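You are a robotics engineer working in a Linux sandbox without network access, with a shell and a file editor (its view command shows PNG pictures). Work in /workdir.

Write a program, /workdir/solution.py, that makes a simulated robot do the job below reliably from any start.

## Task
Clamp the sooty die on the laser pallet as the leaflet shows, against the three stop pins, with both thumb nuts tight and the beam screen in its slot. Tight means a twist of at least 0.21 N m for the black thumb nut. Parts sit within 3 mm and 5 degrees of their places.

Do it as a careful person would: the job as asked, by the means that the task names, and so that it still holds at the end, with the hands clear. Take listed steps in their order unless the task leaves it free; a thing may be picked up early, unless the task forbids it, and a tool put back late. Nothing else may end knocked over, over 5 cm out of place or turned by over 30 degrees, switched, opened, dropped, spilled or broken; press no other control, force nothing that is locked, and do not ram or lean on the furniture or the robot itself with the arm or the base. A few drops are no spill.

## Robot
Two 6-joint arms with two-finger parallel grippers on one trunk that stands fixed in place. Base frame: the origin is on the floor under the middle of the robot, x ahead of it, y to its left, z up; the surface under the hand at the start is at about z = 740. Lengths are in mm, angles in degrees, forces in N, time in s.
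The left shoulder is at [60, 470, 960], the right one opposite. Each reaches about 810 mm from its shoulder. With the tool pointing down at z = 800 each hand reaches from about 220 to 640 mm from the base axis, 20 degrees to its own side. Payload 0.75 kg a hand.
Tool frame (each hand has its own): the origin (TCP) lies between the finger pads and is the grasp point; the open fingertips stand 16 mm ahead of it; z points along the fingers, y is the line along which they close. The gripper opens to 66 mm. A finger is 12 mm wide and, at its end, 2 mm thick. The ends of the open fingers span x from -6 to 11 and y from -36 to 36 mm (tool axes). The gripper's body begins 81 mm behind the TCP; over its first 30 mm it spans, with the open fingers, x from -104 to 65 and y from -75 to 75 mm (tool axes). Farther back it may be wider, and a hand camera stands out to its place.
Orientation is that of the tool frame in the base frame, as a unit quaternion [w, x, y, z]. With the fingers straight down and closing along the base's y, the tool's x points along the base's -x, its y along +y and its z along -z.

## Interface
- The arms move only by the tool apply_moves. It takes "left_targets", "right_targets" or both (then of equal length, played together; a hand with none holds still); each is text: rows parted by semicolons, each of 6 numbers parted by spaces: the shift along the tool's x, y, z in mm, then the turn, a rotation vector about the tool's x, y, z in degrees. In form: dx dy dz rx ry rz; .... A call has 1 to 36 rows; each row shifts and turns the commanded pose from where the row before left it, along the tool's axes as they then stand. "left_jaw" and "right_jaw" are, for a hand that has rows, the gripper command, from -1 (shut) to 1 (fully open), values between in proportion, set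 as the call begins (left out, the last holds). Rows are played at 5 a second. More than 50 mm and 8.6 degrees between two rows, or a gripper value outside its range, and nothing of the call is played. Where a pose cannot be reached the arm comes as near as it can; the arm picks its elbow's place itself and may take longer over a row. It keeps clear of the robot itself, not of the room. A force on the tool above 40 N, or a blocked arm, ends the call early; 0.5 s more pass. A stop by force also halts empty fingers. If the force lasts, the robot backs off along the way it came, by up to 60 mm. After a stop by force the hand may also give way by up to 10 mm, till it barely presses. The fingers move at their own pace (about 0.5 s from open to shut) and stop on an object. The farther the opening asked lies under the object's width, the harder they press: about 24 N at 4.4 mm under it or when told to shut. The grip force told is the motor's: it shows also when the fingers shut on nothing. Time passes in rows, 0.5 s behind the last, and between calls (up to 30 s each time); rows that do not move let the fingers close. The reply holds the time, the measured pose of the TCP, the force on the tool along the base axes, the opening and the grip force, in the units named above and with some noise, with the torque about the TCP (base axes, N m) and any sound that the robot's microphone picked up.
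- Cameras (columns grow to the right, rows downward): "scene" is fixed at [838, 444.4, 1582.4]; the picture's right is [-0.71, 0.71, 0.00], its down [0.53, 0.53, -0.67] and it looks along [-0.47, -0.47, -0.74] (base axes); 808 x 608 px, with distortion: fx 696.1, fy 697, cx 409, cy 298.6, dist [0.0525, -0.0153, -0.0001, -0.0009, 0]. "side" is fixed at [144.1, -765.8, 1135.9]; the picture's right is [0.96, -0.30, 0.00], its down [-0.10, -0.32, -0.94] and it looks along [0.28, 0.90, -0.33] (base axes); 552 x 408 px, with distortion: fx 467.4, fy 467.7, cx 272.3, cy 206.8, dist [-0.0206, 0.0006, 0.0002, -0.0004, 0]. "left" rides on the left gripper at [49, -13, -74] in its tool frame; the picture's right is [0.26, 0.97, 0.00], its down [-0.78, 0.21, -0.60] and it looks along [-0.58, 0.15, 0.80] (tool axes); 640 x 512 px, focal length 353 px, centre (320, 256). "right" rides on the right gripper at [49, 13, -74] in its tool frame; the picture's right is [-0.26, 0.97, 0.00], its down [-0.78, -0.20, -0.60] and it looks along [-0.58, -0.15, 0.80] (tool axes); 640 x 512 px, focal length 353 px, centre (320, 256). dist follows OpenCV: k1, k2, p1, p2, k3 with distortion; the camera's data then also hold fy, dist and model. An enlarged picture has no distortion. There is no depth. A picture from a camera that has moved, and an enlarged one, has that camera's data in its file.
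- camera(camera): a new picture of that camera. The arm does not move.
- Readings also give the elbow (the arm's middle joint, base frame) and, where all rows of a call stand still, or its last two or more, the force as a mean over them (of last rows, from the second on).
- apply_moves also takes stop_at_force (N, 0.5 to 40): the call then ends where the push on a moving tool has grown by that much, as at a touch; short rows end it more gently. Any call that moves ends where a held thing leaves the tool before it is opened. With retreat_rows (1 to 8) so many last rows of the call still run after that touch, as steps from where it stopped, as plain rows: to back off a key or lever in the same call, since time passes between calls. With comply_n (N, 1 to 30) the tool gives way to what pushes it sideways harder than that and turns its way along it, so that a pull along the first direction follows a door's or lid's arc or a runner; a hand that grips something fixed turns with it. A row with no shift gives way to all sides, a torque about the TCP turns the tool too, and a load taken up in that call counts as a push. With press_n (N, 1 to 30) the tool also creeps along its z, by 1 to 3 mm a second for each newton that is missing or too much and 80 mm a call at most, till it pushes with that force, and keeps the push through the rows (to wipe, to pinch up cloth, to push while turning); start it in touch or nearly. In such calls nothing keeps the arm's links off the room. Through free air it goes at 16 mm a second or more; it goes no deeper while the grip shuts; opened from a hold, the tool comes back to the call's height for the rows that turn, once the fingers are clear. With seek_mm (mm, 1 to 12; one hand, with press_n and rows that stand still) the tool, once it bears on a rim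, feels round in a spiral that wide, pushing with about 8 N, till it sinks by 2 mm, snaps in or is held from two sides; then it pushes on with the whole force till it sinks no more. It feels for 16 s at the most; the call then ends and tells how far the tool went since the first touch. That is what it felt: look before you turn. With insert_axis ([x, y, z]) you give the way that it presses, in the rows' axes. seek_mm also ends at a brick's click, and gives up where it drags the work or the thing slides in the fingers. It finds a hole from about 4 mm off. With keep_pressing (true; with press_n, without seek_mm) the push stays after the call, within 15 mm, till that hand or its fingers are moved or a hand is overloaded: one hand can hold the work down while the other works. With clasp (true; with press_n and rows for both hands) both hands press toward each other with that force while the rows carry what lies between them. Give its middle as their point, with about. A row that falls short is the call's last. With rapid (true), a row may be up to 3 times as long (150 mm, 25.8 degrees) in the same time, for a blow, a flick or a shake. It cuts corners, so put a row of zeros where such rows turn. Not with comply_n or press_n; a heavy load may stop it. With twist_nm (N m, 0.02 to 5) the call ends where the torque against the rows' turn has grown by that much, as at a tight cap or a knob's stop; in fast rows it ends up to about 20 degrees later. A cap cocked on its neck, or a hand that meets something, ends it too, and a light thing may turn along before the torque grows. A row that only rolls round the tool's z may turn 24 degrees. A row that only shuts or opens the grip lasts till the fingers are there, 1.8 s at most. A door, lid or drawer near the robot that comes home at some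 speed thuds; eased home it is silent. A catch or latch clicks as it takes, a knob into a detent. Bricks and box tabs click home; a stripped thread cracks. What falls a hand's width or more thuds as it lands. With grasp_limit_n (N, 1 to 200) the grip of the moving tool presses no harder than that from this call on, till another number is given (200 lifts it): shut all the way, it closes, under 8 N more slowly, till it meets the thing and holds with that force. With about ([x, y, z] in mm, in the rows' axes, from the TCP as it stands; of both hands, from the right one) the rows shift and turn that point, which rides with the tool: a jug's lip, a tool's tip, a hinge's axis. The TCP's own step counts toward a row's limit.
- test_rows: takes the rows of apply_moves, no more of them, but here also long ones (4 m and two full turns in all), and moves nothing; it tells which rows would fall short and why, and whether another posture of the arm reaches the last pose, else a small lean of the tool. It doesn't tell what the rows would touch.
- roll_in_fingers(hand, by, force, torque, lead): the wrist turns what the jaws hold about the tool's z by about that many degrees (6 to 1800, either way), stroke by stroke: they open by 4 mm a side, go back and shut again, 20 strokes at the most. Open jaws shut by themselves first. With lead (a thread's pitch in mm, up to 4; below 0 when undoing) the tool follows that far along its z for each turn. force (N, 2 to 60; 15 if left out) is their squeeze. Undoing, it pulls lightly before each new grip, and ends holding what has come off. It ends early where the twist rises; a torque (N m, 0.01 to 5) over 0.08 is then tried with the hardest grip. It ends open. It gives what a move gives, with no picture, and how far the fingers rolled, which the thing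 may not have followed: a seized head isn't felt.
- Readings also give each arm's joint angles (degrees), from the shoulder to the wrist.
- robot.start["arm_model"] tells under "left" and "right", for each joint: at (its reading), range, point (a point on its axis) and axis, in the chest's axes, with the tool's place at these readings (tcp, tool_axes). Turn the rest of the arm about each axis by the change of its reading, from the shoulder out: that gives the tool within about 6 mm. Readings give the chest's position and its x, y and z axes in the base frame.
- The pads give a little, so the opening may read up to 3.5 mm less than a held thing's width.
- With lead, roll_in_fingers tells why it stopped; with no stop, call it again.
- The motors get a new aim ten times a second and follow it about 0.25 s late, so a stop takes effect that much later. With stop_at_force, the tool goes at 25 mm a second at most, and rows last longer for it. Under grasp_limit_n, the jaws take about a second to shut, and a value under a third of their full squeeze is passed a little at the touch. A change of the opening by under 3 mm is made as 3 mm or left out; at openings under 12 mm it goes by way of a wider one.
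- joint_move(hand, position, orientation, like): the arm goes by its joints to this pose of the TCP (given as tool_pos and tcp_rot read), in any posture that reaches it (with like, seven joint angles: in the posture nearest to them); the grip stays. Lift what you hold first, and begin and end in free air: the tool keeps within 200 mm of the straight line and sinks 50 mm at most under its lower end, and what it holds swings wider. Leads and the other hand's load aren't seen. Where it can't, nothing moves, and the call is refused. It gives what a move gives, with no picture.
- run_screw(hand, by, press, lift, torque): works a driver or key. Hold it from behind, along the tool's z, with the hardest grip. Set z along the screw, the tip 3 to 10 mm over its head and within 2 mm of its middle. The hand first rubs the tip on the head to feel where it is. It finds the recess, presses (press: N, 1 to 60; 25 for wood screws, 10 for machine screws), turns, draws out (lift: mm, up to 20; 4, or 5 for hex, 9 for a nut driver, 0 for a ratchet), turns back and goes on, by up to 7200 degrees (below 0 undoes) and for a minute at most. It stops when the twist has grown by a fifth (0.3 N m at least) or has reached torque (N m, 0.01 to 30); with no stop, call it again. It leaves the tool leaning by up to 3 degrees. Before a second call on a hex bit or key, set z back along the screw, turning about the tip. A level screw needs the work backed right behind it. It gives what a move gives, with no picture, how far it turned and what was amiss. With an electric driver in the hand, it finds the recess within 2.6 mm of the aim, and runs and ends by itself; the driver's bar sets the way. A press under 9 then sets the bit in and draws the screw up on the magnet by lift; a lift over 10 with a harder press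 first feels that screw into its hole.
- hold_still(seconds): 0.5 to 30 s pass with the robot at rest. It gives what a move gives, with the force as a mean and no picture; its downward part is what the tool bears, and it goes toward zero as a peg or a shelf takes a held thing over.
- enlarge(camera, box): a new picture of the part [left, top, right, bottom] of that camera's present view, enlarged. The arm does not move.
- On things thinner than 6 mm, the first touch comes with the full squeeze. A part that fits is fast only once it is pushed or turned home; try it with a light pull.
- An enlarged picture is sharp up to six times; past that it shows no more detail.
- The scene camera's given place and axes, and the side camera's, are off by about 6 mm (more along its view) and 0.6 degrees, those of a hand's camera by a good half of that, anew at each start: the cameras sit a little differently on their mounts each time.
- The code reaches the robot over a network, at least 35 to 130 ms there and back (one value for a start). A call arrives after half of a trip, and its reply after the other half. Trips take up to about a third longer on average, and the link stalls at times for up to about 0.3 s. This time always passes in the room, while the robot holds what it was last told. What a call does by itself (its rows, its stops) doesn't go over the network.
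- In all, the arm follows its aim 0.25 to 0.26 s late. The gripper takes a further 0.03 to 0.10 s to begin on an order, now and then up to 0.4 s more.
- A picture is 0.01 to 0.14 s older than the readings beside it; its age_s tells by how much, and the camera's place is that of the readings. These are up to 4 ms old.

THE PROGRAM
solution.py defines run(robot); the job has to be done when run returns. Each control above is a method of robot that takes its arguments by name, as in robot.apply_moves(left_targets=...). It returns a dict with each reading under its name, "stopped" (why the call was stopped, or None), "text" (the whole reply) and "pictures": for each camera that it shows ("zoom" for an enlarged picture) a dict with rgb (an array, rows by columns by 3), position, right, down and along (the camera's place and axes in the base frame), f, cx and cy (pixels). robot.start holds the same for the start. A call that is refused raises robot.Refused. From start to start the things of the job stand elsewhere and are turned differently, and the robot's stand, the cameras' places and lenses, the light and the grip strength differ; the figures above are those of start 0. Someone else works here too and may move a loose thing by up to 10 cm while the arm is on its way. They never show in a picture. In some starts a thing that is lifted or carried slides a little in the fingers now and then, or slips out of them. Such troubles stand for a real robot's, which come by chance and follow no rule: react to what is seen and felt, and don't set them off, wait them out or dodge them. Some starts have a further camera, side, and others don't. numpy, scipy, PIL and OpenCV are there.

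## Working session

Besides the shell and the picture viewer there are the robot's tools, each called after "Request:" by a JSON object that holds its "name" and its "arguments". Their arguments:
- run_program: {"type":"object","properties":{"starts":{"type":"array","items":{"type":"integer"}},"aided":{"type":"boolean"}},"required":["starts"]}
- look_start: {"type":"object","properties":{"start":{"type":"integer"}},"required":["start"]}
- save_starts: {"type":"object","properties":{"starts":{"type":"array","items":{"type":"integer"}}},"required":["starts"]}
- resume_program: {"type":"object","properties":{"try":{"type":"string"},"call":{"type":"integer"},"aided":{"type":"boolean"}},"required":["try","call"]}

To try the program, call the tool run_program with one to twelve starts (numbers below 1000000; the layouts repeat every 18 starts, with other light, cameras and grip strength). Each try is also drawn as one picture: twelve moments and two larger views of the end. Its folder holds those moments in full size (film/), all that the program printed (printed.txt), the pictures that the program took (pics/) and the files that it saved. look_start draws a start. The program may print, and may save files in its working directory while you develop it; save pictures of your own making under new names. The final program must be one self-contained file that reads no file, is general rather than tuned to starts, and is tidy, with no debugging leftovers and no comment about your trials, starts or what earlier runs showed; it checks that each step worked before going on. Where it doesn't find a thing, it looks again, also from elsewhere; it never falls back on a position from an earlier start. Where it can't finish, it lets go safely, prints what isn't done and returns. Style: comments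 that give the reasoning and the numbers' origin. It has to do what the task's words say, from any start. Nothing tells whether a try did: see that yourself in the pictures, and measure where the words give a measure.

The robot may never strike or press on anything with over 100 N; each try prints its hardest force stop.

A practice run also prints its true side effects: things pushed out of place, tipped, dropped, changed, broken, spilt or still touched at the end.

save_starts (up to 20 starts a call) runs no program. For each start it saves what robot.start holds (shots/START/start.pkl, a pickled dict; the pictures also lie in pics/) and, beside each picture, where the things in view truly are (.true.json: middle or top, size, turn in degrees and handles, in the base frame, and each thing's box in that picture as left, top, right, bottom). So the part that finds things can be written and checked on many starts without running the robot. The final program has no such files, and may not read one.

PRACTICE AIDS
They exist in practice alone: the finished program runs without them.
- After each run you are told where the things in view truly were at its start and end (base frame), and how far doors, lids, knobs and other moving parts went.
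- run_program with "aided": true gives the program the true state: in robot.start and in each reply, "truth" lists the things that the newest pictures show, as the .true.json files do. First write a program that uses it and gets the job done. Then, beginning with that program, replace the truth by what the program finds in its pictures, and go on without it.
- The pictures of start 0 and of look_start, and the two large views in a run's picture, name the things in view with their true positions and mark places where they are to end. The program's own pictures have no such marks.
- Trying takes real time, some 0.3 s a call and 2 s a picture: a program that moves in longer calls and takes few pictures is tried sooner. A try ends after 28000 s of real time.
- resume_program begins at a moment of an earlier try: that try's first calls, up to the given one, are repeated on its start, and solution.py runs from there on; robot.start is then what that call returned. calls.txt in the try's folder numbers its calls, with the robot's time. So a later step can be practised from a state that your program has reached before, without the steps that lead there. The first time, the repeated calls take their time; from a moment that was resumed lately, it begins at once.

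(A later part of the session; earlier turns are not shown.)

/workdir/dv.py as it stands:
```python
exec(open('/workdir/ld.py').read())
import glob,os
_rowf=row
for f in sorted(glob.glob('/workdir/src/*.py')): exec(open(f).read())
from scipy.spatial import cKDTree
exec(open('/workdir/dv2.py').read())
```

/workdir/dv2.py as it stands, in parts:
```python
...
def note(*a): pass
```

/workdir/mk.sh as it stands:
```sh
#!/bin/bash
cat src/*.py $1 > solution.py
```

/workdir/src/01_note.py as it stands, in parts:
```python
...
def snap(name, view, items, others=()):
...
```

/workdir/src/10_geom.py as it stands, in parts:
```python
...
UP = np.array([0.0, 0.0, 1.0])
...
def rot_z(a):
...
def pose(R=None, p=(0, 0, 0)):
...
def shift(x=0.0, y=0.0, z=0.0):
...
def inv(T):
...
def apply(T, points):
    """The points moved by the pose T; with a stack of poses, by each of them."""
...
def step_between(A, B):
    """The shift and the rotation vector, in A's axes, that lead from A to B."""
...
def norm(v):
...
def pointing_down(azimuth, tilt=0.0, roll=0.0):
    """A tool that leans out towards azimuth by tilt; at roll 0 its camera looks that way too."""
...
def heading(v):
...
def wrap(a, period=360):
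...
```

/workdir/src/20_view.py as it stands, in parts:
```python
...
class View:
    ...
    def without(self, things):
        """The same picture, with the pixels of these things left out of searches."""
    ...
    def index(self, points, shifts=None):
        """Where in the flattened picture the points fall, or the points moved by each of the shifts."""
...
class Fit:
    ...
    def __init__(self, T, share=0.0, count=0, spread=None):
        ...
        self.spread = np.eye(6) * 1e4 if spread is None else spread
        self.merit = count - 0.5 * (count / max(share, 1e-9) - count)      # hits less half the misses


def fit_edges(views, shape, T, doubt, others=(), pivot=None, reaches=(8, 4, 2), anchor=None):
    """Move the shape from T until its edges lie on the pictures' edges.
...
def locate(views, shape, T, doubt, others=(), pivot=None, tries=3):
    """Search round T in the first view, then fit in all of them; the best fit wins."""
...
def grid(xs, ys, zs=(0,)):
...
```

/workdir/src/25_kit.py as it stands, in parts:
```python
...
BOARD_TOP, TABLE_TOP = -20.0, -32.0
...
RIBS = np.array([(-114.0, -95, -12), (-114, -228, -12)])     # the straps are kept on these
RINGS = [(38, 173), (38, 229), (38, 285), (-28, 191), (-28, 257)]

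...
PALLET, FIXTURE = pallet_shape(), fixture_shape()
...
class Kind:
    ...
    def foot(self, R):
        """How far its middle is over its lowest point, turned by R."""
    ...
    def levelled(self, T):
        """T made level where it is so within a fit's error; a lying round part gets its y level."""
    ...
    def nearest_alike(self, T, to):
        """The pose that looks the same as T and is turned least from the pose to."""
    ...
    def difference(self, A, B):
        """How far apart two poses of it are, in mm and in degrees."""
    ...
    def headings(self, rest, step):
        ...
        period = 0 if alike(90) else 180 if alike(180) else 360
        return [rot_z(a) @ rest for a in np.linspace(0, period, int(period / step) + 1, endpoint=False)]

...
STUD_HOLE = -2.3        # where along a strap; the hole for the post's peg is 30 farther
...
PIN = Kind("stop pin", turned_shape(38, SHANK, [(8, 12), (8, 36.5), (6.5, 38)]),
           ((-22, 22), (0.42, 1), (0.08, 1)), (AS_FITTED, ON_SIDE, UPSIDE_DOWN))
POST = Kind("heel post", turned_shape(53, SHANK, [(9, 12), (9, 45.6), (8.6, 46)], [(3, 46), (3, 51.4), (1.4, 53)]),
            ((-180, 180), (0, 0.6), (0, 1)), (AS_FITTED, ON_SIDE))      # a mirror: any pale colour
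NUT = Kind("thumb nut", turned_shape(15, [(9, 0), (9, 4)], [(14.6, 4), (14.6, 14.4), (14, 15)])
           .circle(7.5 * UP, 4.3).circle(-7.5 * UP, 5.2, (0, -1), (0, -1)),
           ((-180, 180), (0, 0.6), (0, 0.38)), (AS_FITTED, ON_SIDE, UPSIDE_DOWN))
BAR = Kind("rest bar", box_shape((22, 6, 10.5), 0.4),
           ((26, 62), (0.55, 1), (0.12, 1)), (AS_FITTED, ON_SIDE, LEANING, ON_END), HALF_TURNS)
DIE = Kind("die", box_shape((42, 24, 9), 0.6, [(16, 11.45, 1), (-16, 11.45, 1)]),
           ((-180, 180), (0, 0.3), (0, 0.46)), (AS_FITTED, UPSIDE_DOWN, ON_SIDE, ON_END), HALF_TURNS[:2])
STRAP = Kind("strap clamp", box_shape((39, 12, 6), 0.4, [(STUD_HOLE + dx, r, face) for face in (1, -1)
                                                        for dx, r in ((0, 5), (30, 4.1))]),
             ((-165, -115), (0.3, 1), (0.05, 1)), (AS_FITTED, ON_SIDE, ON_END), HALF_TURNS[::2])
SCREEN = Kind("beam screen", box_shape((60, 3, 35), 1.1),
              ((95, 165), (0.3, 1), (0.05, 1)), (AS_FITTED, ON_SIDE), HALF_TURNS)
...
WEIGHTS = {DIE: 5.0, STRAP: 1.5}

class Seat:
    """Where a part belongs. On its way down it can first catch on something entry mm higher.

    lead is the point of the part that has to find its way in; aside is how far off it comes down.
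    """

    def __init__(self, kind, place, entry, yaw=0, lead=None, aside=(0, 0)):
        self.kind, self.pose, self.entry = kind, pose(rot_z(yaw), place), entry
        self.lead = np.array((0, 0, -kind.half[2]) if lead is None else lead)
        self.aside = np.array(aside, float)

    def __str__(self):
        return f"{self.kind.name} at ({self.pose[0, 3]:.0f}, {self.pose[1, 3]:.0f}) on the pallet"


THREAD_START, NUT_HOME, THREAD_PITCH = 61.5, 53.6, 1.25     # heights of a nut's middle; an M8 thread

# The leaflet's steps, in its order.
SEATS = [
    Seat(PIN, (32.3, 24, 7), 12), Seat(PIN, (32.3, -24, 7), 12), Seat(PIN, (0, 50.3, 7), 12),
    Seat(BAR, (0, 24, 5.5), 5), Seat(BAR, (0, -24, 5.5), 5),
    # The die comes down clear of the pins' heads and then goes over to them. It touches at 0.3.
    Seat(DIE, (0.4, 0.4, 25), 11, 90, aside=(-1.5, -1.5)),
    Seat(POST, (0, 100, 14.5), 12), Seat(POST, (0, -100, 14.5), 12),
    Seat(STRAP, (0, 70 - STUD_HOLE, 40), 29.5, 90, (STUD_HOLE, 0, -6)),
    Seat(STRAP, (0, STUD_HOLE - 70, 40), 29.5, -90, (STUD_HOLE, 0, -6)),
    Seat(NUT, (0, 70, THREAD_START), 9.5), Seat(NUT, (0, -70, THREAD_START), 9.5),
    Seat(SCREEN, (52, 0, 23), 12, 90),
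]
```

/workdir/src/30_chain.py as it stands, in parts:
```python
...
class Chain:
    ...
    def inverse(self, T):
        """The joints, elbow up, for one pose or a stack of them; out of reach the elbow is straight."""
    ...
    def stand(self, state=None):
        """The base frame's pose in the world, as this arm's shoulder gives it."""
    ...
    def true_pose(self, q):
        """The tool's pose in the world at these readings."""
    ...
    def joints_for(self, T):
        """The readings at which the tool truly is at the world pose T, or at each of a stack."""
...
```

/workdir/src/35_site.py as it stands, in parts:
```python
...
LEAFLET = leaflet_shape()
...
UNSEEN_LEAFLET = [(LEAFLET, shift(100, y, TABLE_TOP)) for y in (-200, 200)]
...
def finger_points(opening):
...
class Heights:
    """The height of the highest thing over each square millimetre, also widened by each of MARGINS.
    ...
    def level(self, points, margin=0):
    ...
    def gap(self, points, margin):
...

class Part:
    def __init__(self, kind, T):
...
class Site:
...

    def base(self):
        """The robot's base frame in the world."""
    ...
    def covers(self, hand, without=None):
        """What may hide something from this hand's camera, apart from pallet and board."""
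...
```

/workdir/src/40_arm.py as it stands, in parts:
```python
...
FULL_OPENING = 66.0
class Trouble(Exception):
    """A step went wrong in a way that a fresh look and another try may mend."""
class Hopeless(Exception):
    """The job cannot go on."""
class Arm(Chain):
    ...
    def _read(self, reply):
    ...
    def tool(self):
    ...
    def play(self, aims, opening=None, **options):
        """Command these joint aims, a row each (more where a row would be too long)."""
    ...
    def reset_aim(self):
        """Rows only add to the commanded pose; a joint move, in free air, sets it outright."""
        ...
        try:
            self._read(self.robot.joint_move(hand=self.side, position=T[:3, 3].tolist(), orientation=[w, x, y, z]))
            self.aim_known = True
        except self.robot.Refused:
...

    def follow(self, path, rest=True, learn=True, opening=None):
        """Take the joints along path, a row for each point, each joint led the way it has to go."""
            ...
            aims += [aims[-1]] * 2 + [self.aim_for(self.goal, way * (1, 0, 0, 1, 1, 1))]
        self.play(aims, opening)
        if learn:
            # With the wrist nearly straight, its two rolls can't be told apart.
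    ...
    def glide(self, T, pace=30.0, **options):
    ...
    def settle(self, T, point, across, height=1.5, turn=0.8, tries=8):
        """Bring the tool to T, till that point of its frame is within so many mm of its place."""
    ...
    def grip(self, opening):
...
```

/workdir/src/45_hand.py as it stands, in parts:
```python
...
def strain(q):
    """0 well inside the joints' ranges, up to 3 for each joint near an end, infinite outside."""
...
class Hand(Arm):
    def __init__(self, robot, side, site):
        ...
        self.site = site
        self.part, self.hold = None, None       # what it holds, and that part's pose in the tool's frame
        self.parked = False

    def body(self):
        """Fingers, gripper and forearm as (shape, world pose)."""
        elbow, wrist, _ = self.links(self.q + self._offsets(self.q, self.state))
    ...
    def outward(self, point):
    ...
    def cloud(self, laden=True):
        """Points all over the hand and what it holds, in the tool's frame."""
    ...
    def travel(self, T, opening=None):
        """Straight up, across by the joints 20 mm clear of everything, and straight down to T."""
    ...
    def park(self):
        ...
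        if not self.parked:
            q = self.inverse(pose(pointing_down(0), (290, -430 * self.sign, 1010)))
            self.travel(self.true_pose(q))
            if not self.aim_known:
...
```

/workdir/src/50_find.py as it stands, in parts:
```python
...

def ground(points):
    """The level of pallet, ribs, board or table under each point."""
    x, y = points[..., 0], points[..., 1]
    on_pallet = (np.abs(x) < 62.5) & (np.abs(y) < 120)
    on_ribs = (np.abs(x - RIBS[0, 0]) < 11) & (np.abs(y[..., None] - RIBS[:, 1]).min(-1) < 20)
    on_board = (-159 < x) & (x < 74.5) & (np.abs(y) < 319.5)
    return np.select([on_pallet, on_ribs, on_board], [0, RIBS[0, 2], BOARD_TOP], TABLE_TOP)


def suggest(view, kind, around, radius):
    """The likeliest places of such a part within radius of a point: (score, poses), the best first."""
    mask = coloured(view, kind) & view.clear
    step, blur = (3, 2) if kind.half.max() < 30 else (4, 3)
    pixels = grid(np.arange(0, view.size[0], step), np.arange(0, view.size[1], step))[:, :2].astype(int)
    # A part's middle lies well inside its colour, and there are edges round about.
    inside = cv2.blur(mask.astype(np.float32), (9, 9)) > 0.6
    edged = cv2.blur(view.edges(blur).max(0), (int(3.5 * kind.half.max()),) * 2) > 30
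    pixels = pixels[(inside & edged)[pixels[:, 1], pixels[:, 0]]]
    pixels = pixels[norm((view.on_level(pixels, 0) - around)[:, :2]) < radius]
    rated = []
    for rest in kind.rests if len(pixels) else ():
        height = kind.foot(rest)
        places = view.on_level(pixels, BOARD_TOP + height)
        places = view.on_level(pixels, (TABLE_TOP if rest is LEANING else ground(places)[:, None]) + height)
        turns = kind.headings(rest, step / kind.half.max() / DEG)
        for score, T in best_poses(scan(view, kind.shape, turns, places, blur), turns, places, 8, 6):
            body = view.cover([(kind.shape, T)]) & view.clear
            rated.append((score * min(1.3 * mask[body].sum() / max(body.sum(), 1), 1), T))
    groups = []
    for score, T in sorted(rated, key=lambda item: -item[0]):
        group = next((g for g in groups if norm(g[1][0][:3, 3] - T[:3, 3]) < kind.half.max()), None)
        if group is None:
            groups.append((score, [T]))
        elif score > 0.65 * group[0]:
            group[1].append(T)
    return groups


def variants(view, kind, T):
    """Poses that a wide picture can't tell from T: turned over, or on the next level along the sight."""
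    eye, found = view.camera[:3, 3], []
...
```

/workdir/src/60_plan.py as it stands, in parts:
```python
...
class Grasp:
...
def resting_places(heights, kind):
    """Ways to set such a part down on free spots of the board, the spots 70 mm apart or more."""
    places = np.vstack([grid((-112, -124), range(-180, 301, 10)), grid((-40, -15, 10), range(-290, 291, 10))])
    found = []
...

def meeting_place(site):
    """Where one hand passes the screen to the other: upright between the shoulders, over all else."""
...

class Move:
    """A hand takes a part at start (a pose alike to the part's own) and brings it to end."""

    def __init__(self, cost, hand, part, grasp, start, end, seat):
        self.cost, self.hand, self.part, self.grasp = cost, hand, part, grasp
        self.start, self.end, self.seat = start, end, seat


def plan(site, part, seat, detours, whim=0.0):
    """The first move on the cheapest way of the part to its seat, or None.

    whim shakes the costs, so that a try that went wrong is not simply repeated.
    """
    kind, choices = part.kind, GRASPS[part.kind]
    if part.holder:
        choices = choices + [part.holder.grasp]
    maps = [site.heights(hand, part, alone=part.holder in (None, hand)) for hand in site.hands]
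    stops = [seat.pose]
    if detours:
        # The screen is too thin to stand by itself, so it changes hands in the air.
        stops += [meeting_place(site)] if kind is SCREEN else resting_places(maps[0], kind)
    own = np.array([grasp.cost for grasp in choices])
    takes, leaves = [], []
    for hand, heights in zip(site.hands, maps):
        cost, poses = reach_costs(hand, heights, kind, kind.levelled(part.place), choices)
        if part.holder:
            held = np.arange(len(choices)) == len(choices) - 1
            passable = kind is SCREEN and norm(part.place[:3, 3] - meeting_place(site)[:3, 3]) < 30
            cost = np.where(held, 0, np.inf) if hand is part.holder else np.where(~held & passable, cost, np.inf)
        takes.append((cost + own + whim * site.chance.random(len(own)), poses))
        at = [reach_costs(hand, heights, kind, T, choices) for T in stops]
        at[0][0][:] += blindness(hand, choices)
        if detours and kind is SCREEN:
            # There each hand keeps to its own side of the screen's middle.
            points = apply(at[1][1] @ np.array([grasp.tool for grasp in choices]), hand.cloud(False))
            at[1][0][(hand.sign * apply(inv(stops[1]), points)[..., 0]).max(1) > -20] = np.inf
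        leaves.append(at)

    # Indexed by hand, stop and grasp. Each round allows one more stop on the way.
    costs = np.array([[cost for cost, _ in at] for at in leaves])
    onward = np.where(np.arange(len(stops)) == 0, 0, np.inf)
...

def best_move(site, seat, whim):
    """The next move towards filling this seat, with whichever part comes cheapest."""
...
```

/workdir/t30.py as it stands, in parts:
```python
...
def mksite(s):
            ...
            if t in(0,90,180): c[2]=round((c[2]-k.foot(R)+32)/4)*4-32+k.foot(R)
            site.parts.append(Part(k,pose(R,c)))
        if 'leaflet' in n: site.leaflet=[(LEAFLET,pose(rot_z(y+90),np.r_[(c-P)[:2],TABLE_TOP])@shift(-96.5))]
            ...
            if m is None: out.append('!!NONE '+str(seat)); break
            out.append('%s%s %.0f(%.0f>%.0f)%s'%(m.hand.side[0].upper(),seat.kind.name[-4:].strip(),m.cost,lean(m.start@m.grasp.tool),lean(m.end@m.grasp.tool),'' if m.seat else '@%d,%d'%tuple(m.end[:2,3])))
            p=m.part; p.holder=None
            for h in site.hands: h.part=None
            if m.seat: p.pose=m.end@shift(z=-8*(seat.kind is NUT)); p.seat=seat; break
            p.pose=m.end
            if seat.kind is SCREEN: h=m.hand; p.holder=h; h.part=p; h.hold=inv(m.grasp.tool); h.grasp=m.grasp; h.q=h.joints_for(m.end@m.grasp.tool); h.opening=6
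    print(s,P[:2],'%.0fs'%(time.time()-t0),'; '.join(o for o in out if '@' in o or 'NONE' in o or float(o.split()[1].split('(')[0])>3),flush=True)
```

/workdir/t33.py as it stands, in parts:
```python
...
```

```bash
cd /workdir; python - <<'E'
s=open('src/25_kit.py').read()
i=s.index('class Seat:')
s=s[:i]+'''class Seat:
    """Where a part is put. On its way down it can first catch on something entry mm higher.

    lead is the point of it that has to find its way in; aside is how far off it comes down.
    The task allows 3 mm and 5 degrees; slack leaves room for what a picture can be off by.
    """

    def __init__(self, kind, T, entry=0, lead=None, aside=(0, 0), slack=(2.2, 3.8)):
        self.kind, self.pose, self.entry, self.aside, self.slack = kind, T, entry, aside, slack
        self.lead = -kind.foot(T[:3, :3]) * T[2, :3] if lead is None else np.array(lead)

    def holds(self, T):
        return all(np.less(self.kind.difference(self.pose, T), self.slack))

    def __str__(self):
        return f"the {self.kind.name} at ({self.pose[0, 3]:.0f}, {self.pose[1, 3]:.0f}) on the pallet"


THREAD_START, NUT_HOME, THREAD_PITCH = 61.5, 53.6, 1.25     # heights of a nut's middle; an M8 thread

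# The leaflet's steps, in its order. The nuts are tightened before the last one.
SEATS = [
    *(Seat(PIN, shift(x, y, 7), 12) for x, y in ((32.3, 24), (32.3, -24), (0, 50.3))),
    *(Seat(BAR, shift(0, y, 5.5), 5) for y in (24, -24)),
    # The die comes down clear of the pins' heads and then goes over to them; it touches at 0.3.
    Seat(DIE, pose(rot_z(90), (0.4, 0.4, 25)), 11, aside=(-1.5, -1.5), slack=(1.3, 1.5)),
    *(Seat(POST, shift(0, y, 14.5), 12) for y in (100, -100)),
    *(Seat(STRAP, pose(rot_z(a)) @ shift(70 - STUD_HOLE, 0, 40), 29.5, (STUD_HOLE, 0, -6)) for a in (90, -90)),
    *(Seat(NUT, shift(0, y, THREAD_START), 9.5, slack=(2.2, 8)) for y in (70, -70)),
    Seat(SCREEN, pose(rot_z(90), (52, 0, 23)), 12),
]
'''
open('src/25_kit.py','w').write(s)

s=open('src/20_view.py').read()
s=s.replace('''hits less half the misses
''','''hits less half the misses
        # True poses have 0.7 to 1 of their edge points on edges, false ones under 0.4.
        self.good = share > 0.55 and count > 40
''')
open('src/20_view.py','w').write(s)

s=open('src/35_site.py').read()
i=s.index('class Part:'); j=s.index('    def base(self)')
s=s[:i]+'''def ground(points):
    """The level of pallet, ribs, board or table under each point."""
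    x, y = points[..., 0], points[..., 1]
    on_pallet = (np.abs(x) < 62.5) & (np.abs(y) < 120)
    on_ribs = (np.abs(x - RIBS[0, 0]) < 11) & (np.abs(y[..., None] - RIBS[:, 1]).min(-1) < 20)
    on_board = (-159 < x) & (x < 74.5) & (np.abs(y) < 319.5)
    return np.select([on_pallet, on_ribs, on_board], [0, RIBS[0, 2], BOARD_TOP], TABLE_TOP)


class Part:
    def __init__(self, kind):
        self.kind, self.pose = kind, None
        self.holder = None      # the hand that has it
        self.seat = None        # the seat that it was seen in

    @property
    def place(self):
        """Its pose now, in a hand or not."""
        return self.holder.tool @ self.holder.hold if self.holder else self.pose

    def seen_at(self, T):
        """Take in a measured pose. What is within a fit's error of resting level does rest level."""
        self.pose = self.kind.levelled(T)
        over = self.pose[2, 3] - self.kind.foot(self.pose[:3, :3]) - ground(self.pose[:3, 3])
        self.pose = shift(z=-over * (abs(over) < 2.5)) @ self.pose


class Site:
    def __init__(self):
        self.parts, self.hands = [], []
        self.clues = []         # where parts were last, that have gone missing
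        self.leaflet = UNSEEN_LEAFLET
        self.chance = np.random.default_rng(0)

    def lacks(self, kind):
        return sum(seat.kind is kind for seat in SEATS) > sum(part.kind is kind for part in self.parts)

    def empty_seats(self):
        return [seat for seat in SEATS if not any(part.seat is seat for part in self.parts)]

    def record(self, part, T):
        """Note where a part was seen, and whether that is in a seat."""
        part.seen_at(T)
        part.seat = None
        part.seat = next((seat for seat in self.empty_seats() if seat.kind is part.kind and seat.holds(T)), None)
        if part not in self.parts:
            self.parts.append(part)

    def lose(self, part):
        self.clues.append(part.place[:3, 3] * (1, 1, 0))
        self.parts.remove(part)

'''+s[j:]
open('src/35_site.py','w').write(s)

s=open('src/50_find.py').read()
i=s.index('def ground('); j=s.index('def suggest(')
s=s[:i]+s[j:]
open('src/50_find.py','w').write(s)

s=open('src/40_arm.py').read()
s=s.replace("def follow(self, path, rest=True, learn=True, opening=None):","def follow(self, path, rest=True, learn=True, **options):").replace("self.play(aims, opening)\n        if learn","self.play(aims, **options)\n        if learn")
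s=s.replace('''            self._read(self.robot.joint_move(hand=self.side, position=T[:3, 3].tolist(), orientation=[w, x, y, z]))
''','''            self._read(self.robot.joint_move(hand=self.side, position=T[:3, 3].tolist(), orientation=[w, x, y, z],
                                             like=list(self.reply[self.side + "_joint angles"])))
''')
open('src/40_arm.py','w').write(s)

s=open('src/45_hand.py').read()
s=s.replace('''        self.part, self.hold = None, None       # what it holds, and that part's pose in the tool's frame
''','''        self.part, self.hold = None, None       # what it holds, and that part's pose in the tool's frame
        self.width = 0.0                        # of that part, between the pads
''')
open('src/45_hand.py','w').write(s)

s=open('src/60_plan.py').read()
s=s.replace("grid((-112, -124), range(-180, 301, 10))","grid((-100, -112, -124), range(-180, 301, 10))")
i=s.index('class Move:')
s=s[:i]+'''class Move:
    """A hand takes a part at start and brings it to end, which is a pose alike to the seat's."""

    def __init__(self, cost, hand, part, grasp, start, end, seat):
        self.cost, self.hand, self.part, self.grasp = cost, hand, part, grasp
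        self.start, self.end, self.seat = start, end, seat


def plan(site, part, seat, detours, whim):
    """The first move on the part's cheapest way to the seat, or with no seat to any free spot.

    whim shakes the costs, so that a try that went wrong is not simply repeated.
    """
    kind, holder = part.kind, part.holder
    choices = GRASPS[kind] + ([Grasp(inv(holder.hold), holder.width)] if holder else [])
    own = np.array([grasp.cost for grasp in choices])
    meeting = meeting_place(site)
    offered = holder and kind is SCREEN and norm(part.place[:3, 3] - meeting[:3, 3]) < 30
    maps = [site.heights(hand, part, alone=not offered or hand is holder) for hand in site.hands]
    stops = [seat.pose if seat else part.place]
    if detours and kind is SCREEN:
        # The screen is too thin to stand by itself: it changes hands in the air, or goes back in its rails.
        stops.append(meeting if seat else SCREEN_RAILS)
    elif detours:
        stops += [T for T in resting_places(maps[0], kind) if seat or norm(T[:3, 3] - stops[0][:3, 3]) > 70]
    takes, leaves = [], []
    for hand, heights in zip(site.hands, maps):
        cost, poses = reach_costs(hand, heights, kind, kind.levelled(part.place), choices)
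        if holder:
            cost[:-1] += 0 if offered and hand is not holder else np.inf
            cost[-1] = 0 if hand is holder else np.inf
        takes.append((cost + own + whim * site.chance.random(len(own)), poses))
        leaves.append([reach_costs(hand, heights, kind, T, choices) for T in stops])
        leaves[-1][0][0][:] += blindness(hand, choices) if seat else np.inf
        if stops[-1] is meeting:
            # There each hand keeps to its own side of the screen's middle.
            cost, poses = leaves[-1][-1]
            points = apply(inv(meeting) @ poses @ np.array([grasp.tool for grasp in choices]), hand.cloud(False))
            cost[((hand.sign * points[..., 0]).max(1) > -20) | bool(offered)] = np.inf

    # Indexed by hand, stop and grasp. Each round allows one more stop on the way.
    costs = np.array([[cost for cost, _ in at] for at in leaves])
    tolls = np.array([0] + [DETOUR + (kind is not SCREEN) * tippiness(kind, T) for T in stops[1:]])
    onward = np.where(tolls > 0, np.inf, 0) if seat else tolls
    for _ in range(3 if seat else 0):
        finish = (costs + onward[:, None]).min(1, keepdims=True)
        onward[1:] = ((costs + own + finish).min((0, 2)) + tolls)[1:]
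    total = np.array([cost for cost, _ in takes])[:, None] + costs + onward[:, None]
    h, s, g = np.unravel_index(total.argmin(), total.shape)
    if np.isinf(total[h, s, g]):
        return None
    goal = seat if s == 0 else None if stops[s] is meeting else Seat(kind, stops[s], 16 * (kind is SCREEN))
    return Move(total[h, s, g], site.hands[h], part, choices[g], takes[h][1][g], leaves[h][s][1][g], goal)


def in_the_way(part, seat):
    """Whether a loose part lies in this seat or over it."""
    column = Heights([(seat.kind.shape, seat.pose)])
    return not part.holder and column.level(apply(part.pose, part.kind.skin), 3).max() > TABLE_TOP


def next_move(site, seat, whim):
    """The next move towards filling this seat, with whichever part comes cheapest, or None."""
    loose = [part for part in site.parts if not part.seat]
    first = ([part for part in loose if part.holder]
             or [part for part in loose if norm(part.pose[:2, 3]) < 180 and in_the_way(part, seat)])
    if first and first[0].kind is not seat.kind:
        return plan(site, first[0], None, True, whim)
    parts = first[:1] or [part for part in loose if part.kind is seat.kind]
    for detours in (False, True):
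        moves = [plan(site, part, seat, detours, whim) for part in parts]
        best = min(filter(None, moves), key=lambda move: move.cost, default=None)
        if best and (detours or best.cost < 2 * DETOUR):
            return best
    # No grasp has room: move the nearest neighbour away.
    spots = np.array([seat.pose[:3, 3]] + [part.place[:3, 3] for part in parts])
    apart = lambda part: norm(spots - part.place[:3, 3]).min()
    near = sorted((part for part in loose if part not in parts and apart(part) < 110), key=apart)
    held = [part for part in parts if part.holder]
    return next(filter(None, (plan(site, part, None, True, whim) for part in held or near)), None)
'''
s=s.replace('''def meeting_place(site):''','''def meeting_place(site):''')
open('src/60_plan.py','w').write(s)
s=open('src/25_kit.py').read()
s=s.replace('''RINGS = [''','''SCREEN_RAILS = pose(rot_z(90), (48, -228, 15))      # the screen's pose in them
RINGS = [''')
open('src/25_kit.py','w').write(s)
s=open('t30.py').read()
s=s.replace("best_move","next_move").replace("'' if m.seat else","'' if m.seat is seat else").replace("if m.seat: p.pose","if m.seat is seat: p.pose").replace("h.grasp=m.grasp","h.width=6").replace("site.parts.append(Part(k,pose(R,c)))","site.record(Part(k),pose(R,c))")
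open('t30.py','w').write(s)
E
cat > src/70_work.py <<'E'
# ---------------------------------------------------------------------------
# Handling parts. Each step is measured in the hand's own pictures, against the
# part or the pallet, so that the arm's model has to be right only over centimetres.
# ---------------------------------------------------------------------------

PINCH = np.array([PAD, 0, 12])      # amid the pads, in the tool's frame
# Where to aim, in turn, if a part catches on a rim: the holes take it from about 1 mm off.
NUDGES = [(0, 0), (0, 0), (0.7, 0), (-0.7, 0), (0, 0.7), (0, -0.7)]
TWIST = 0.30        # N m: the task's 0.21 and a margin for the reading; the pads slip at about 0.55


class Worker(Hand):
    def measure(self, part, doubt, pivot=None):
        """Fit a part to an enlarged picture of where it is thought to be. Gives fit and picture."""
        zoom = self.look(part.place[:3, 3], 2 * norm(part.kind.half) + 18)
        fit = locate([zoom], part.kind.shape, part.place, doubt, self.hiding(part), pivot)
        note("measure", part.kind.name, fit.share, fit.count, step_between(part.place, fit.pose), fit.pose[:3, 3])
        snap(part.kind.name, zoom, [(part.kind.shape, fit.pose)], self.hiding(part))
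        return fit, zoom

    def hiding(self, part=None):
        return self.site.covers(self, part) + [(FIXTURE, np.eye(4))]

    def over(self, T):
        """A pose over T at which the hand can open wide, higher than a post that was moved there."""
        heights, points = self.site.heights(self), apply(T, self.cloud())
        rise = max(45, 38 - points[:, 2].min())
        while heights.gap(points + rise * UP, 9) < 6 and rise < 150:
            rise += 5
        return shift(z=rise) @ T

    def roomy_opening(self, T, part, width):
        """The widest of some openings at which the fingers have room at T."""
        heights = self.site.heights(self, part)
        for opening in np.minimum(width + np.array([20, 14]), FULL_OPENING):
            wide, narrow = (heights.gap(apply(T, finger_points(o)), 3) for o in (opening, width + PLAY))
            if wide > min(narrow, 3) - 0.3:
                return opening
        return width + PLAY

    def holding(self, width):
        """The pads give, so the opening reads up to 3.5 mm less than the width between them."""
        return max(width - 5, 2.5) < self.opening < width + 2

    def find_again(self, part, expected, view=None):
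        """The part's pose as this hand sees it, alike to the expected one. With a wide view, it
        may also turn out to lie the other way round."""
        kind = part.kind
        fit, zoom = self.measure(part, (3, 3, 2, 2, 2, 4) if view else (1.5, 1.5, 1.5, 1.5, 1.5, 2))
        if view and not part.holder:
            other = confirm(view, zoom, kind, [part.pose], self.hiding(part))
            fit = other if other.merit > 1.15 * fit.merit and other.good else fit
        if not fit.good:
            if not part.holder:
                self.site.lose(part)
            raise Trouble(f"the {kind.name} is not where it was")
        T = kind.nearest_alike(kind.levelled(fit.pose), expected)
        if not part.holder:
            part.seen_at(fit.pose)
            if any(np.greater(kind.difference(expected, T), (4, 7))):
                raise Trouble(f"the {kind.name} lies otherwise than thought")
        return T

    def pick(self, part, grasp, expected):
        self.travel(self.over(expected @ grasp.tool), FULL_OPENING)
        seen = self.find_again(part, expected, self.take_view())
        T = seen @ grasp.tool
        opening = self.roomy_opening(T, part, grasp.width)
        self.glide(shift(z=32) @ T, 15, opening=opening)
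        self.settle(shift(z=32) @ T, PINCH, 1.5, 3, 1.5, 3)
        self.glide(T, 7)
        # Someone may have moved it meanwhile; and from here it is seen against the fingers.
        seen = self.find_again(part, seen)
        self.settle(seen @ grasp.tool, PINCH, 1.0, 1.2, 1.5, 4)
        self.grip(0)
        note("shut", self.opening, self.force)
        if not self.holding(grasp.width):
            self.grip(opening)
            raise Trouble(f"the fingers did not get the {part.kind.name}")
        if part.holder:
            part.holder.let_go()
        self.part, self.hold, self.width, part.holder = part, inv(self.tool) @ seen, grasp.width, self
        self.load = WEIGHTS.get(part.kind, 0.0)
        # Slowly out of a ring, the rails or a hole.
        self.glide(shift(z=24) @ self.tool, 6, rest=False, learn=False)

    def check_hold(self):
        """See how the part sits in the fingers: it can slide along the pads and swing between them."""
        part = self.part
        if part.kind is SCREEN:
            self.site.other(self).witness(part)
        # This camera sees the screen edge on, so it tells only what the other can't.
        doubts = ([(0.1, 1.5, 0.1, 2, 0.1, 2)] if part.kind is SCREEN
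                  else [(2.5, 1.5, 2.5, 2, 4, 2), (6, 1.5, 8, 3, 20, 3)])
        for doubt in doubts:
            fit, _ = self.measure(part, doubt, self.tool @ shift(*PINCH))
            if fit.good:
                self.hold = inv(self.tool) @ fit.pose
                return
        if part.kind is not SCREEN:
            raise Trouble(f"the {part.kind.name} is not seen in the fingers")

    def witness(self, part):
        """Look at the face of the screen, which the other hand holds or has set down."""
        if self.parked:
            self.look_from(part.place[:3, 3] * (1, 1, 0.5), 230, 35, facing=-20 * -self.sign)
        self.take_view(PALLET)
        for doubt in ((3, 1.5, 3, 2, 3, 2), (8, 2, 8, 2, 12, 2)):
            fit, _ = self.measure(part, doubt)
            if fit.good:
                if part.holder:
                    part.holder.hold = inv(part.holder.tool) @ fit.pose
                return fit
        raise Trouble("the beam screen is not seen from the other hand")

    def lower(self, seat, S):
        """Lower the part to S in steps so small that catching on a rim does no harm. Tells if it got there."""
        T, lead = S @ inv(self.hold), apply(self.hold @ inv(S) @ seat.pose, seat.lead)
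        aside, z, bottom = seat.aside, seat.entry + 3.0, apply(seat.pose, seat.lead)[2]
        self.glide(shift(*aside, z) @ T, 8)
        self.settle(shift(*aside, z) @ T, lead, 0.5 if seat.entry else 1.5, 1.5, 0.6, 6)
        while z > -4:
            z -= 3.5 if 5 < z < seat.entry - 4 else 2
            if any(aside) and z < 3:
                aside = (0, 0)
                self.settle(shift(z=2.5) @ T, lead, 0.35, 1.2, 0.5, 5)
            self.follow([self.joints_for(shift(*aside, z) @ T)], rest=False, learn=False)
            height = apply(self.tool, lead)[2] - bottom
            note("down", z, apply(self.tool, lead) - apply(T, lead), self.force)
            # In free air the arm trails by 3 mm at most; 5.5 mm press with about 3 N.
            if height - z > 5.5 or height < 0.3 and z < 0:
                break
        return height < 1.5

    def let_go(self):
        """Open, and go straight up."""
        part = self.part
        opening = self.roomy_opening(self.tool, part, self.width)
        part.pose, part.holder, self.part, self.load = part.place, None, None, 0.0
        self.follow([self.q], learn=False)
        self.grip(opening)
        T = self.tool
        self.glide(shift(z=24) @ T, 6, rest=False, learn=False)
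        self.glide(self.over(T), 12)

    def set_down(self, seat, S):
        part, kind, site = self.part, self.part.kind, self.site
        target = PALLET if seat in SEATS else FIXTURE
        self.travel(shift(z=seat.entry + 18) @ S @ inv(self.hold))
        for nudge in NUDGES:
            if not self.take_view(target).calibrated and seat in SEATS:
                raise Trouble(f"the {self.side} camera does not make out the pallet")
            self.check_hold()
            if norm(step_between(S, kind.nearest_alike(part.place, S))[3:]) > 4:
                # It has swung in the fingers: the hand has to stand otherwise, if there is room for that.
                grasp = Grasp(inv(self.hold), self.width)
                cost, poses = reach_costs(self, site.heights(self, part), kind, seat.pose, [grasp])
                if np.isinf(cost[0]):
                    raise Trouble(f"the {kind.name} has slid in the fingers")
                S = poses[0]
                self.travel(shift(z=seat.entry + 18) @ S @ inv(self.hold))
                continue
            S = kind.nearest_alike(S, part.place)
            if self.lower(seat, shift(*nudge) @ S):
                break
            self.glide(shift(z=seat.entry + 18) @ S @ inv(self.hold), 8)
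        else:
            raise Trouble(f"{seat} does not go in")
        self.let_go()
        part.pose = S
        self.grip(FULL_OPENING)
        if kind is SCREEN:
            fit = site.other(self).witness(part)
        else:
            self.take_view(target)
            fit, _ = self.measure(part, (1.5, 1.5, 2.5, 2.5, 2.5, 3))
        if not fit.good:
            site.lose(part)
            raise Trouble(f"the {kind.name} is not where it was set down")
        site.record(part, fit.pose)
        note("PLACED", kind.name, part.seat, step_between(seat.pose, kind.nearest_alike(fit.pose, seat.pose)))
        # The pallet is not fastened, and creeps by fractions of a millimetre when it is worked on.
        for hand in site.hands:
            hand.spread[6:8, 6:8] += 0.3 ** 2 * np.eye(2)

    def carry_out(self, move):
        note("MOVE", self.side, move.part.kind.name, move.cost, move.seat, move.start[:3, 3], self.joints_for(move.start @ move.grasp.tool), self.joints_for(move.end @ move.grasp.tool))
        other = self.site.other(self)
        if not other.part:
            other.park()
        if not self.part:
            self.pick(move.part, move.grasp, move.start)
        other.park()
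        if move.seat:
            self.set_down(move.seat, move.end)
        else:
            self.travel(move.end @ inv(self.hold))
            self.take_view()
            self.check_hold()
            self.settle(move.end @ inv(self.hold), PINCH, 1.5, 2, 1.5, 3)
            other.park()

    def recover(self):
        """After a trouble: note a part that is gone from the fingers, and get a known command."""
        if self.part and not self.holding(self.width):
            self.site.lose(self.part)
            self.part.holder, self.part, self.load = None, None, 0.0
        if not self.aim_known:
            self.parked = False
            self.park()

    def sweep(self, nut):
        """The longest turn that this hand can give a nut in one stroke, as tool poses round its middle."""
        heights, best = self.site.heights(self, nut), []
        home = shift(*nut.pose[:2, 3], NUT_HOME)
        for lean in (0, 10, 20, 30, 40):
            # Clockwise from above, in rows of 7.5 degrees; the tips reach just under the rim's middle.
            tools = np.array([pose(pointing_down(self.outward(home[:3, 3]) + a, lean), (0, 0, lean / 12 - 0.5))
                              @ shift(-PAD, 0, -16) for a in np.arange(120, -121, -7.5)])
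            free = (strain(self.joints_for(home @ tools)) < 1.2) & (room_costs(heights, home @ tools, 36) < 2.5)
            for is_free, run in itertools.groupby(range(len(tools)), key=lambda k: free[k]):
                run = tools[list(run)]
                if is_free and len(run) > len(best) + 1:
                    best = run
        return best

    def tighten(self, nut, sweep):
        """Run the nut down in strokes till two in a row end at the twist, the second almost at once."""
        self.site.other(self).park()
        self.travel(self.over(shift(*nut.pose[:3, 3]) @ sweep[len(sweep) // 2]), FULL_OPENING)
        self.take_view(PALLET)
        self.grip(44)
        stroke, was_stopped, idle = 7.5 * (len(sweep) - 1), False, 0
        at, rise = len(sweep) // 2, self.tool[2, 3] - (shift(*nut.pose[:3, 3]) @ sweep[0])[2, 3]
        # The thread takes 6.4 turns; a hand that slips on the rim needs more.
        for _ in range(int(11 * 360 / stroke) + 4):
            middle = shift(*nut.pose[:3, 3])
            self.follow([self.joints_for(shift(z=rise) @ middle @ T) for T in sweep[at::-1]])
            fit, _ = self.measure(nut, (1, 1, 2.5, 1.5, 1.5, 1))
            if fit.good:
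                middle = shift(*fit.pose[:3, 3])
                nut.pose = shift(*nut.pose[:2, 3], fit.pose[2, 3])
            down = nut.pose[2, 3] < NUT_HOME + 1
            self.glide(middle @ sweep[0], 8)
            self.settle(middle @ sweep[0], PINCH, 1.2, 1.2, 1.5, 3)
            self.grip(0)
            if not self.holding(29.5):
                self.grip(44)
                raise Trouble("the fingers did not get the thumb nut")
            start, sink = self.tool, np.linspace(0, stroke / 360 * THREAD_PITCH, len(sweep))
            try:
                self.follow([self.joints_for(shift(z=-z) @ middle @ T) for z, T in zip(sink[1:], sweep[1:])],
                            rest=False, learn=False, twist_nm=TWIST)
                at, rise, stopped = len(sweep) - 1, 0, False
            except Trouble:
                stopped = True
            turned = -wrap(heading(self.tool[:3, 1]) - heading(start[:3, 1]) + 120) + 120
            note("stroke", turned, nut.pose[2, 3], self.reply["stopped"], self.force, self.reply[self.side + "_torque"], self.opening, apply(self.tool, PINCH))
            twisted = stopped and "twist" in self.reply["stopped"]
            self.grip(44)
            nut.pose = shift(z=-turned / 360 * THREAD_PITCH * (not down)) @ nut.pose
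            if stopped:
                at, rise = int(np.clip(round(turned / 7.5), 0, len(sweep) - 1)), 30
                self.glide(shift(z=rise) @ self.tool, 8, learn=False)
                self.reset_aim()
            if down and twisted and was_stopped and turned < 30:
                return True
            was_stopped = twisted
        return False
E
cat > src/80_job.py <<'E'
# ---------------------------------------------------------------------------
# The job.
# ---------------------------------------------------------------------------

SMALL, LARGE = (PIN, BAR, POST, NUT), (STRAP, SCREEN, DIE)
# The kit board keeps the small parts to the pallet's left and the large ones to its right.
USUAL_SPOTS = [((-130, 50), (NUT,)), ((-90, 190), SMALL), ((-50, 330), SMALL), ((60, 330), SMALL),
               ((60, 200), SMALL), ((-160, -20), (NUT,)), ((-165, 140), (NUT,)),
               ((-100, -130), LARGE), ((-10, -250), LARGE), ((-100, -250), LARGE)]
EVERYWHERE = [(x, y) for y in range(420, -381, -115) for x in (-160, -40, 80)]


class Job:
    def __init__(self, robot):
        self.site = Site()
        self.hands = self.site.hands = [Worker(robot, side, self.site) for side in ("left", "right")]
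        self.tight = []

    def get_ready(self):
        left, right = self.hands
        for hand in self.hands:
            # The hands start high over the table, so they can go straight apart.
            hand.follow(list(np.linspace(hand.q, hand.parking, 12)[1:]), learn=False)
            hand.reset_aim()
            hand.parked = True
        views = left.get_ready()
        left.park()
        right.base = left.stand()
        views += right.get_ready()
        # Each hand's first and last view look out over the pallet.
        T = find_leaflet([view for k, view in enumerate(views) if k % 4 in (0, 3) and view.calibrated])
        note("leaflet", None if T is None else step_between(np.eye(4), T))
        if T is not None:
            self.site.leaflet = [(LEAFLET, T)]

    def look_for(self, spot, kinds, thorough=False, roll=0):
        """Look at a spot of the table with the nearer hand, and note the missing parts seen there."""
        site, point = self.site, np.r_[spot[:2], -15.0]
        if not any(map(site.lacks, kinds)):
            return
        free = [hand for hand in self.hands if not hand.part]
        hand = min(free, key=lambda hand: norm(point - apply(hand.stand(), hand.shoulder)))
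        site.other(hand).park()
        hand.look_from(point, 270, 15, roll)
        view = hand.take_view()
        note("LOOK", hand.side, spot, [k.name for k in kinds if site.lacks(k)])
        snap("wide", view, site.loose())
        for kind in filter(site.lacks, kinds):
            # The pallet's holes and reflections look like parts, which lie there only after a drop.
            known = site.loose() + site.leaflet + ([] if thorough else [(PALLET, np.eye(4))])
            guesses = suggest(view.without(known), kind, point, 170)[:5]
            seats = [(1, [seat.pose]) for seat in site.empty_seats() if thorough and seat.kind is kind]
            for score, poses in seats + guesses:
                middle = poses[0][:3, 3]
                taken = any(norm(middle - T[:3, 3]) < 14 for _, T in site.loose())
                if score < (0.3 if thorough else 0.42) or taken or not in_full_view(view, kind, poses[0]):
                    continue
                zoom = hand.look(middle, 2 * norm(kind.half) + 26)
                fit = (locate([zoom], kind.shape, poses[0], (2, 2, 4, 4, 4, 4), hand.hiding()) if score == 1
                       else confirm(view, zoom, kind, poses, hand.hiding()))
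                note("candidate", kind.name, score, fit.share, fit.count, fit.pose[:3, 3], fit.pose[:3, 2])
                if fit.share > 0.3: snap("cand", zoom, [(kind.shape, fit.pose)], hand.hiding())
                if fit.good and fit.count > 100:
                    site.record(Part(kind), fit.pose)
                if not site.lacks(kind):
                    break

    def find_missing(self, needed):
        """Search till all parts are found: where they were, where they belong, then everywhere."""
        site, kinds = self.site, SMALL + LARGE
        # A thing that someone moves goes up to 100 mm.
        ring = [np.zeros(3)] + [rot_z(a) @ (85, 0, 0) for a in range(0, 360, 60)]
        looks = [(clue + step, kinds, True) for step in ring for clue in site.clues]
        looks += USUAL_SPOTS + [(spot, kinds, True, 50) for spot, kinds in USUAL_SPOTS]
        looks += [(spot, kinds, True, roll) for roll in (0, -50) for spot in EVERYWHERE]
        for look in looks:
            try:
                self.look_for(*look)
            except Trouble as trouble:
                self.recover(trouble)
        site.clues = []
        if site.lacks(needed):
            raise Hopeless(f"a {needed.name} is nowhere to be found")

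    def recover(self, trouble):
        print("Trouble:", trouble)
        note("TROUBLE", trouble)
        for hand in self.hands:
            try:
                hand.recover()
            except Trouble as more:
                print("Trouble:", more)

    def fill(self, seat):
        troubles = 0
        for _ in range(16):
            try:
                self.find_missing(seat.kind)
                if seat not in self.site.empty_seats():
                    return
                move = next_move(self.site, seat, min(troubles, 3))
                if move is None:
                    raise Hopeless(f"no hand can bring {seat}")
                move.hand.carry_out(move)
            except Trouble as trouble:
                troubles += 1
                self.recover(trouble)
        raise Hopeless(f"{seat} keeps going wrong")

    def tighten(self, nut):
        for _ in range(3):
            try:
                hand, sweep = max(((hand, hand.sweep(nut)) for hand in self.hands), key=lambda pair: len(pair[1]))
                note("SWEEP", hand.side, len(sweep))
                if len(sweep) > 4 and hand.tighten(nut, sweep):
                    self.tight.append(nut)
                    return
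            except Trouble as trouble:
                self.recover(trouble)

    def work(self):
        self.get_ready()
        for seat in SEATS:
            if seat.kind is SCREEN:
                for nut in [part for part in self.site.parts if part.kind is NUT]:
                    self.tighten(nut)
            self.fill(seat)

    def leave(self):
        """Set down what a hand still holds, and take both hands away."""
        for hand in self.hands:
            for _ in range(3):
                try:
                    move = plan(self.site, hand.part, None, True, 1) if hand.part else None
                    if move:
                        move.hand.carry_out(move)
                    hand.park()
                    break
                except Trouble as trouble:
                    self.recover(trouble)

    def report(self):
        undone = [f"{seat} is not in place" for seat in self.site.empty_seats()]
        undone += ["a thumb nut is not tight"] * (2 - len(self.tight))
        print("Not done: " + "; ".join(undone) if undone else "Done: all parts seen in place, both nuts tight.")


def run(robot):
    job = Job(robot)
    try:
        job.work()
    except (Hopeless, Trouble) as reason:
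        print("Giving up:", reason)
        note("GIVE UP", reason)
    job.leave()
    job.report()
E
python - <<'E'
s=open('/workdir/src/45_hand.py').read()
s=s.replace('''        self.parked = False

    def body''','''        self.parked = False
        self.parking = self.inverse(pose(pointing_down(0), (290, -430 * self.sign, 1010)))

    def body''')
s=s.replace('''            q = self.inverse(pose(pointing_down(0), (290, -430 * self.sign, 1010)))
            self.travel(self.true_pose(q))''','''            self.travel(self.true_pose(self.parking))''')
open('/workdir/src/45_hand.py','w').write(s)
E
grep -n "twist\|stroke" runs/*/printed.txt | grep -i stopp | head -3 | cut -c1-400; python t30.py 2 12 15
```

```text
runs/010_start3/printed.txt:84:   509 ['stopped', 'text', 't', 'left_tool_pos', 'left_tcp_rot', 'left_wrist_force', 'left_mean force', 'left_torque', 'left_gripper_width', 'left_gripper_force', 'left_joint angles', 'left_elbow', 'right_tool_pos', 'right_tcp_rot', 'right_wrist_force', 'right_mean force', 'right_torque', 'right_gripper_width', 'right_gripper_force', 'right_joint angles', 'right_elbo
2 [474. -20.] 22s Lpin 4(30>30); Lbar 20(0>0)@-124,220; Lbar 13(45>45)@-124,-20; Lpost 8(10>10)@-124,-20; Rlamp 4(30>30)
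12 [524.  30.] 29s Lpin 13(20>20)@-112,210; Lpin 5(40>50); Lbar 5(30>30); Rdie 20(40>50)@-112,10; Ldie 5(60>30); Lpost 9(0>0)@-112,0; Rlamp 7(0>0)@-124,-40; Rreen 14(40>40)@-134,-30; Lreen 5(40>40)
15 [524.  80.] 11s Rdie 15(0>0)@-40,-180; Ldie 10(40>40); Lpost 6(40>40); Rlamp 4(40>40); Rreen 14(40>40)@-134,-80
```

```bash
cd /workdir; grep -h -i "was stopped" runs/*/printed.txt runs/*/notes.txt | cut -c1-300 | sort | uniq | head -8; cat >> t33.py <<'E'
print('-----')
maps=[site.heights(h,part,True) for h in site.hands]
for T in resting_places(maps[0],DIE):
    if abs(T[2,2])>.9 and T[2,2]>0 and -120<T[1,3]<130: print(T[:3,3],round(heading(T[:3,0])),[reach_costs(h,m,DIE,T,GRASPS[DIE][:12])[0].round(1).min() for h,m in zip(site.hands,maps)])
print([reach_costs(h,m,DIE,SEATS[5].pose,GRASPS[DIE][:12])[0].round(1) for h,m in zip(site.hands,maps)])
print([(p.kind.name,p.pose[:3,3].round()) for p in site.parts if not p.seat])
E
python t33.py | sed -n '/-----/,$p'
```

```text
   514 the left arm was stopped: stopped in row 3 (left hand): the torque grew by the amount asked; the commanded pose is now the measured one t: 971.6 | left_tool_pos: [423.7, 103.2, 841.7] | left_tcp_rot: [-0.01, -0.653, 0.758, -0.007] | left_wrist_force: [4.4, -4.1, 2.2] | left_torque: [0.11, 0.1
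  1285 the left arm was stopped: stopped in row 7 (left hand): the torque grew by the amount asked; the commanded pose is now the measured one t: 1300.2 | left_tool_pos: [420.2, -36.4, 841.4] | left_tcp_rot: [0.198, 0.412, 0.884, -0.094] | left_wrist_force: [-3.5, 4.6, 0.3] | left_torque: [-0.25, -0
-----
[array([inf, inf, inf, inf, 3.1, 7.1, inf, inf, inf, inf, 1.1, 4.3]), array([inf, inf, inf, inf, inf, inf, inf, inf, inf, inf, inf, inf])]
[('beam screen', array([  48., -228.,   15.])), ('thumb nut', array([-157.,   -4.,  -12.])), ('thumb nut', array([-114.,   85.,  -12.])), ('heel post', array([-46., 304.,   6.])), ('heel post', array([ 81., 320.,  -6.])), ('die', array([ -28., -279.,  -11.])), ('strap clamp', array([-114., -228.,   -6.])), ('strap clamp', array([-114.,  -95.,   -6.]))]grep: runs/*/notes.txt: No such file or directory
```

```bash
cd /workdir; sed -i 's/int(period \/ step) + 1, endpoint=False/max(round(period \/ step), 1), endpoint=False/' src/25_kit.py; sed -i 's/"twist" in self.reply/"torque grew" in self.reply/' src/70_work.py; python t30.py 0 1 2 3 4 5 6 7 8 > /tmp/a.txt & python t30.py 9 10 11 12 13 14 15 16 17 > /tmp/b.txt; wait; cat /tmp/a.txt /tmp/b.txt; ./mk.sh; python -m pyflakes solution.py 2>&1 | head; python -c "import solution"
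```

```text
0 [424.  30.] 10s 
1 [474.  80.] 10s Ldie 7(40>40); Rreen 7(50>50)
2 [474. -20.] 22s Lpin 4(30>30); Lbar 20(0>0)@-124,220; Lbar 13(45>45)@-124,-20; Lpost 8(10>10)@-124,-20; Rlamp 4(30>30)
3 [424.  80.] 11s Rdie 6(10>10)@-124,-10; Rreen 4(30>30)
4 [474.  80.] 10s Lpin 9(30>60); Rdie 7(20>20)@-124,0; Rreen 7(50>50)
5 [424.  80.] 11s Rdie 8(0>0)@-40,-190; Rreen 4(30>30)
6 [474.  80.] 10s Rdie 13(20>20)@-40,-190; Ldie 6(30>30); Rreen 7(50>50)
7 [474.  30.] 16s Rdie 6(0>0)@-124,0; Lpost 4(40>40); Lnut 17(40>50)@-112,210; Lnut 5(40>50); Rreen 4(40>40)
8 [424. 130.] 14s Rdie 6(0>0)@-40,-180; Rreen 6(50>50)
9 [424.  30.] 11s 
10 [474.  80.] 9s Lpin 6(30>60); Ldie 9(40>40); Rreen 7(50>50)
11 [474.  30.] 26s Lpin 6(30>60); Lbar 9(10>10); Rdie 4(30>30); Lpost 4(40>40); Lnut 12(0>0)@-124,0; Rnut 5(40>50); Lnut 12(0>0)@-124,0; Rnut 5(40>50); Rreen 4(40>40)
12 [524.  30.] 26s Lpin 13(20>20)@-112,210; Lpin 5(40>50); Lbar 5(30>30); Rdie 20(40>50)@-112,0; Ldie 5(60>30); Lpost 9(0>0)@-112,0; Rlamp 7(0>0)@-124,-40; Rreen 14(40>40)@-134,-30; Lreen 5(40>40)
13 [424.  80.] 16s Rdie 8(0>0)@-40,-190; Lpost 12(0>0)@-124,70; Rpost 5(40>50); Rreen 4(30>30)
14 [424. 130.] 13s Rdie 6(0>0)@-40,-180; Rreen 6(50>50)
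15 [524.  80.] 12s Rdie 24(30>60)@-100,30; Ldie 5(60>30); Lpost 6(40>40); Rlamp 4(40>40); Rreen 14(40>40)@-134,-80
16 [474.  80.] 11s Rdie 8(20>20)@-124,-10; Rreen 7(50>50)
17 [424. -70.] 21s Lpin 8(50>50); Lpin 12(0>0)@-112,260; Lpin 5(40>50); Lbar 7(0>0)@-124,50; Lpost 8(0>0)@-124,50
python3.13: No module named pyflakes
```

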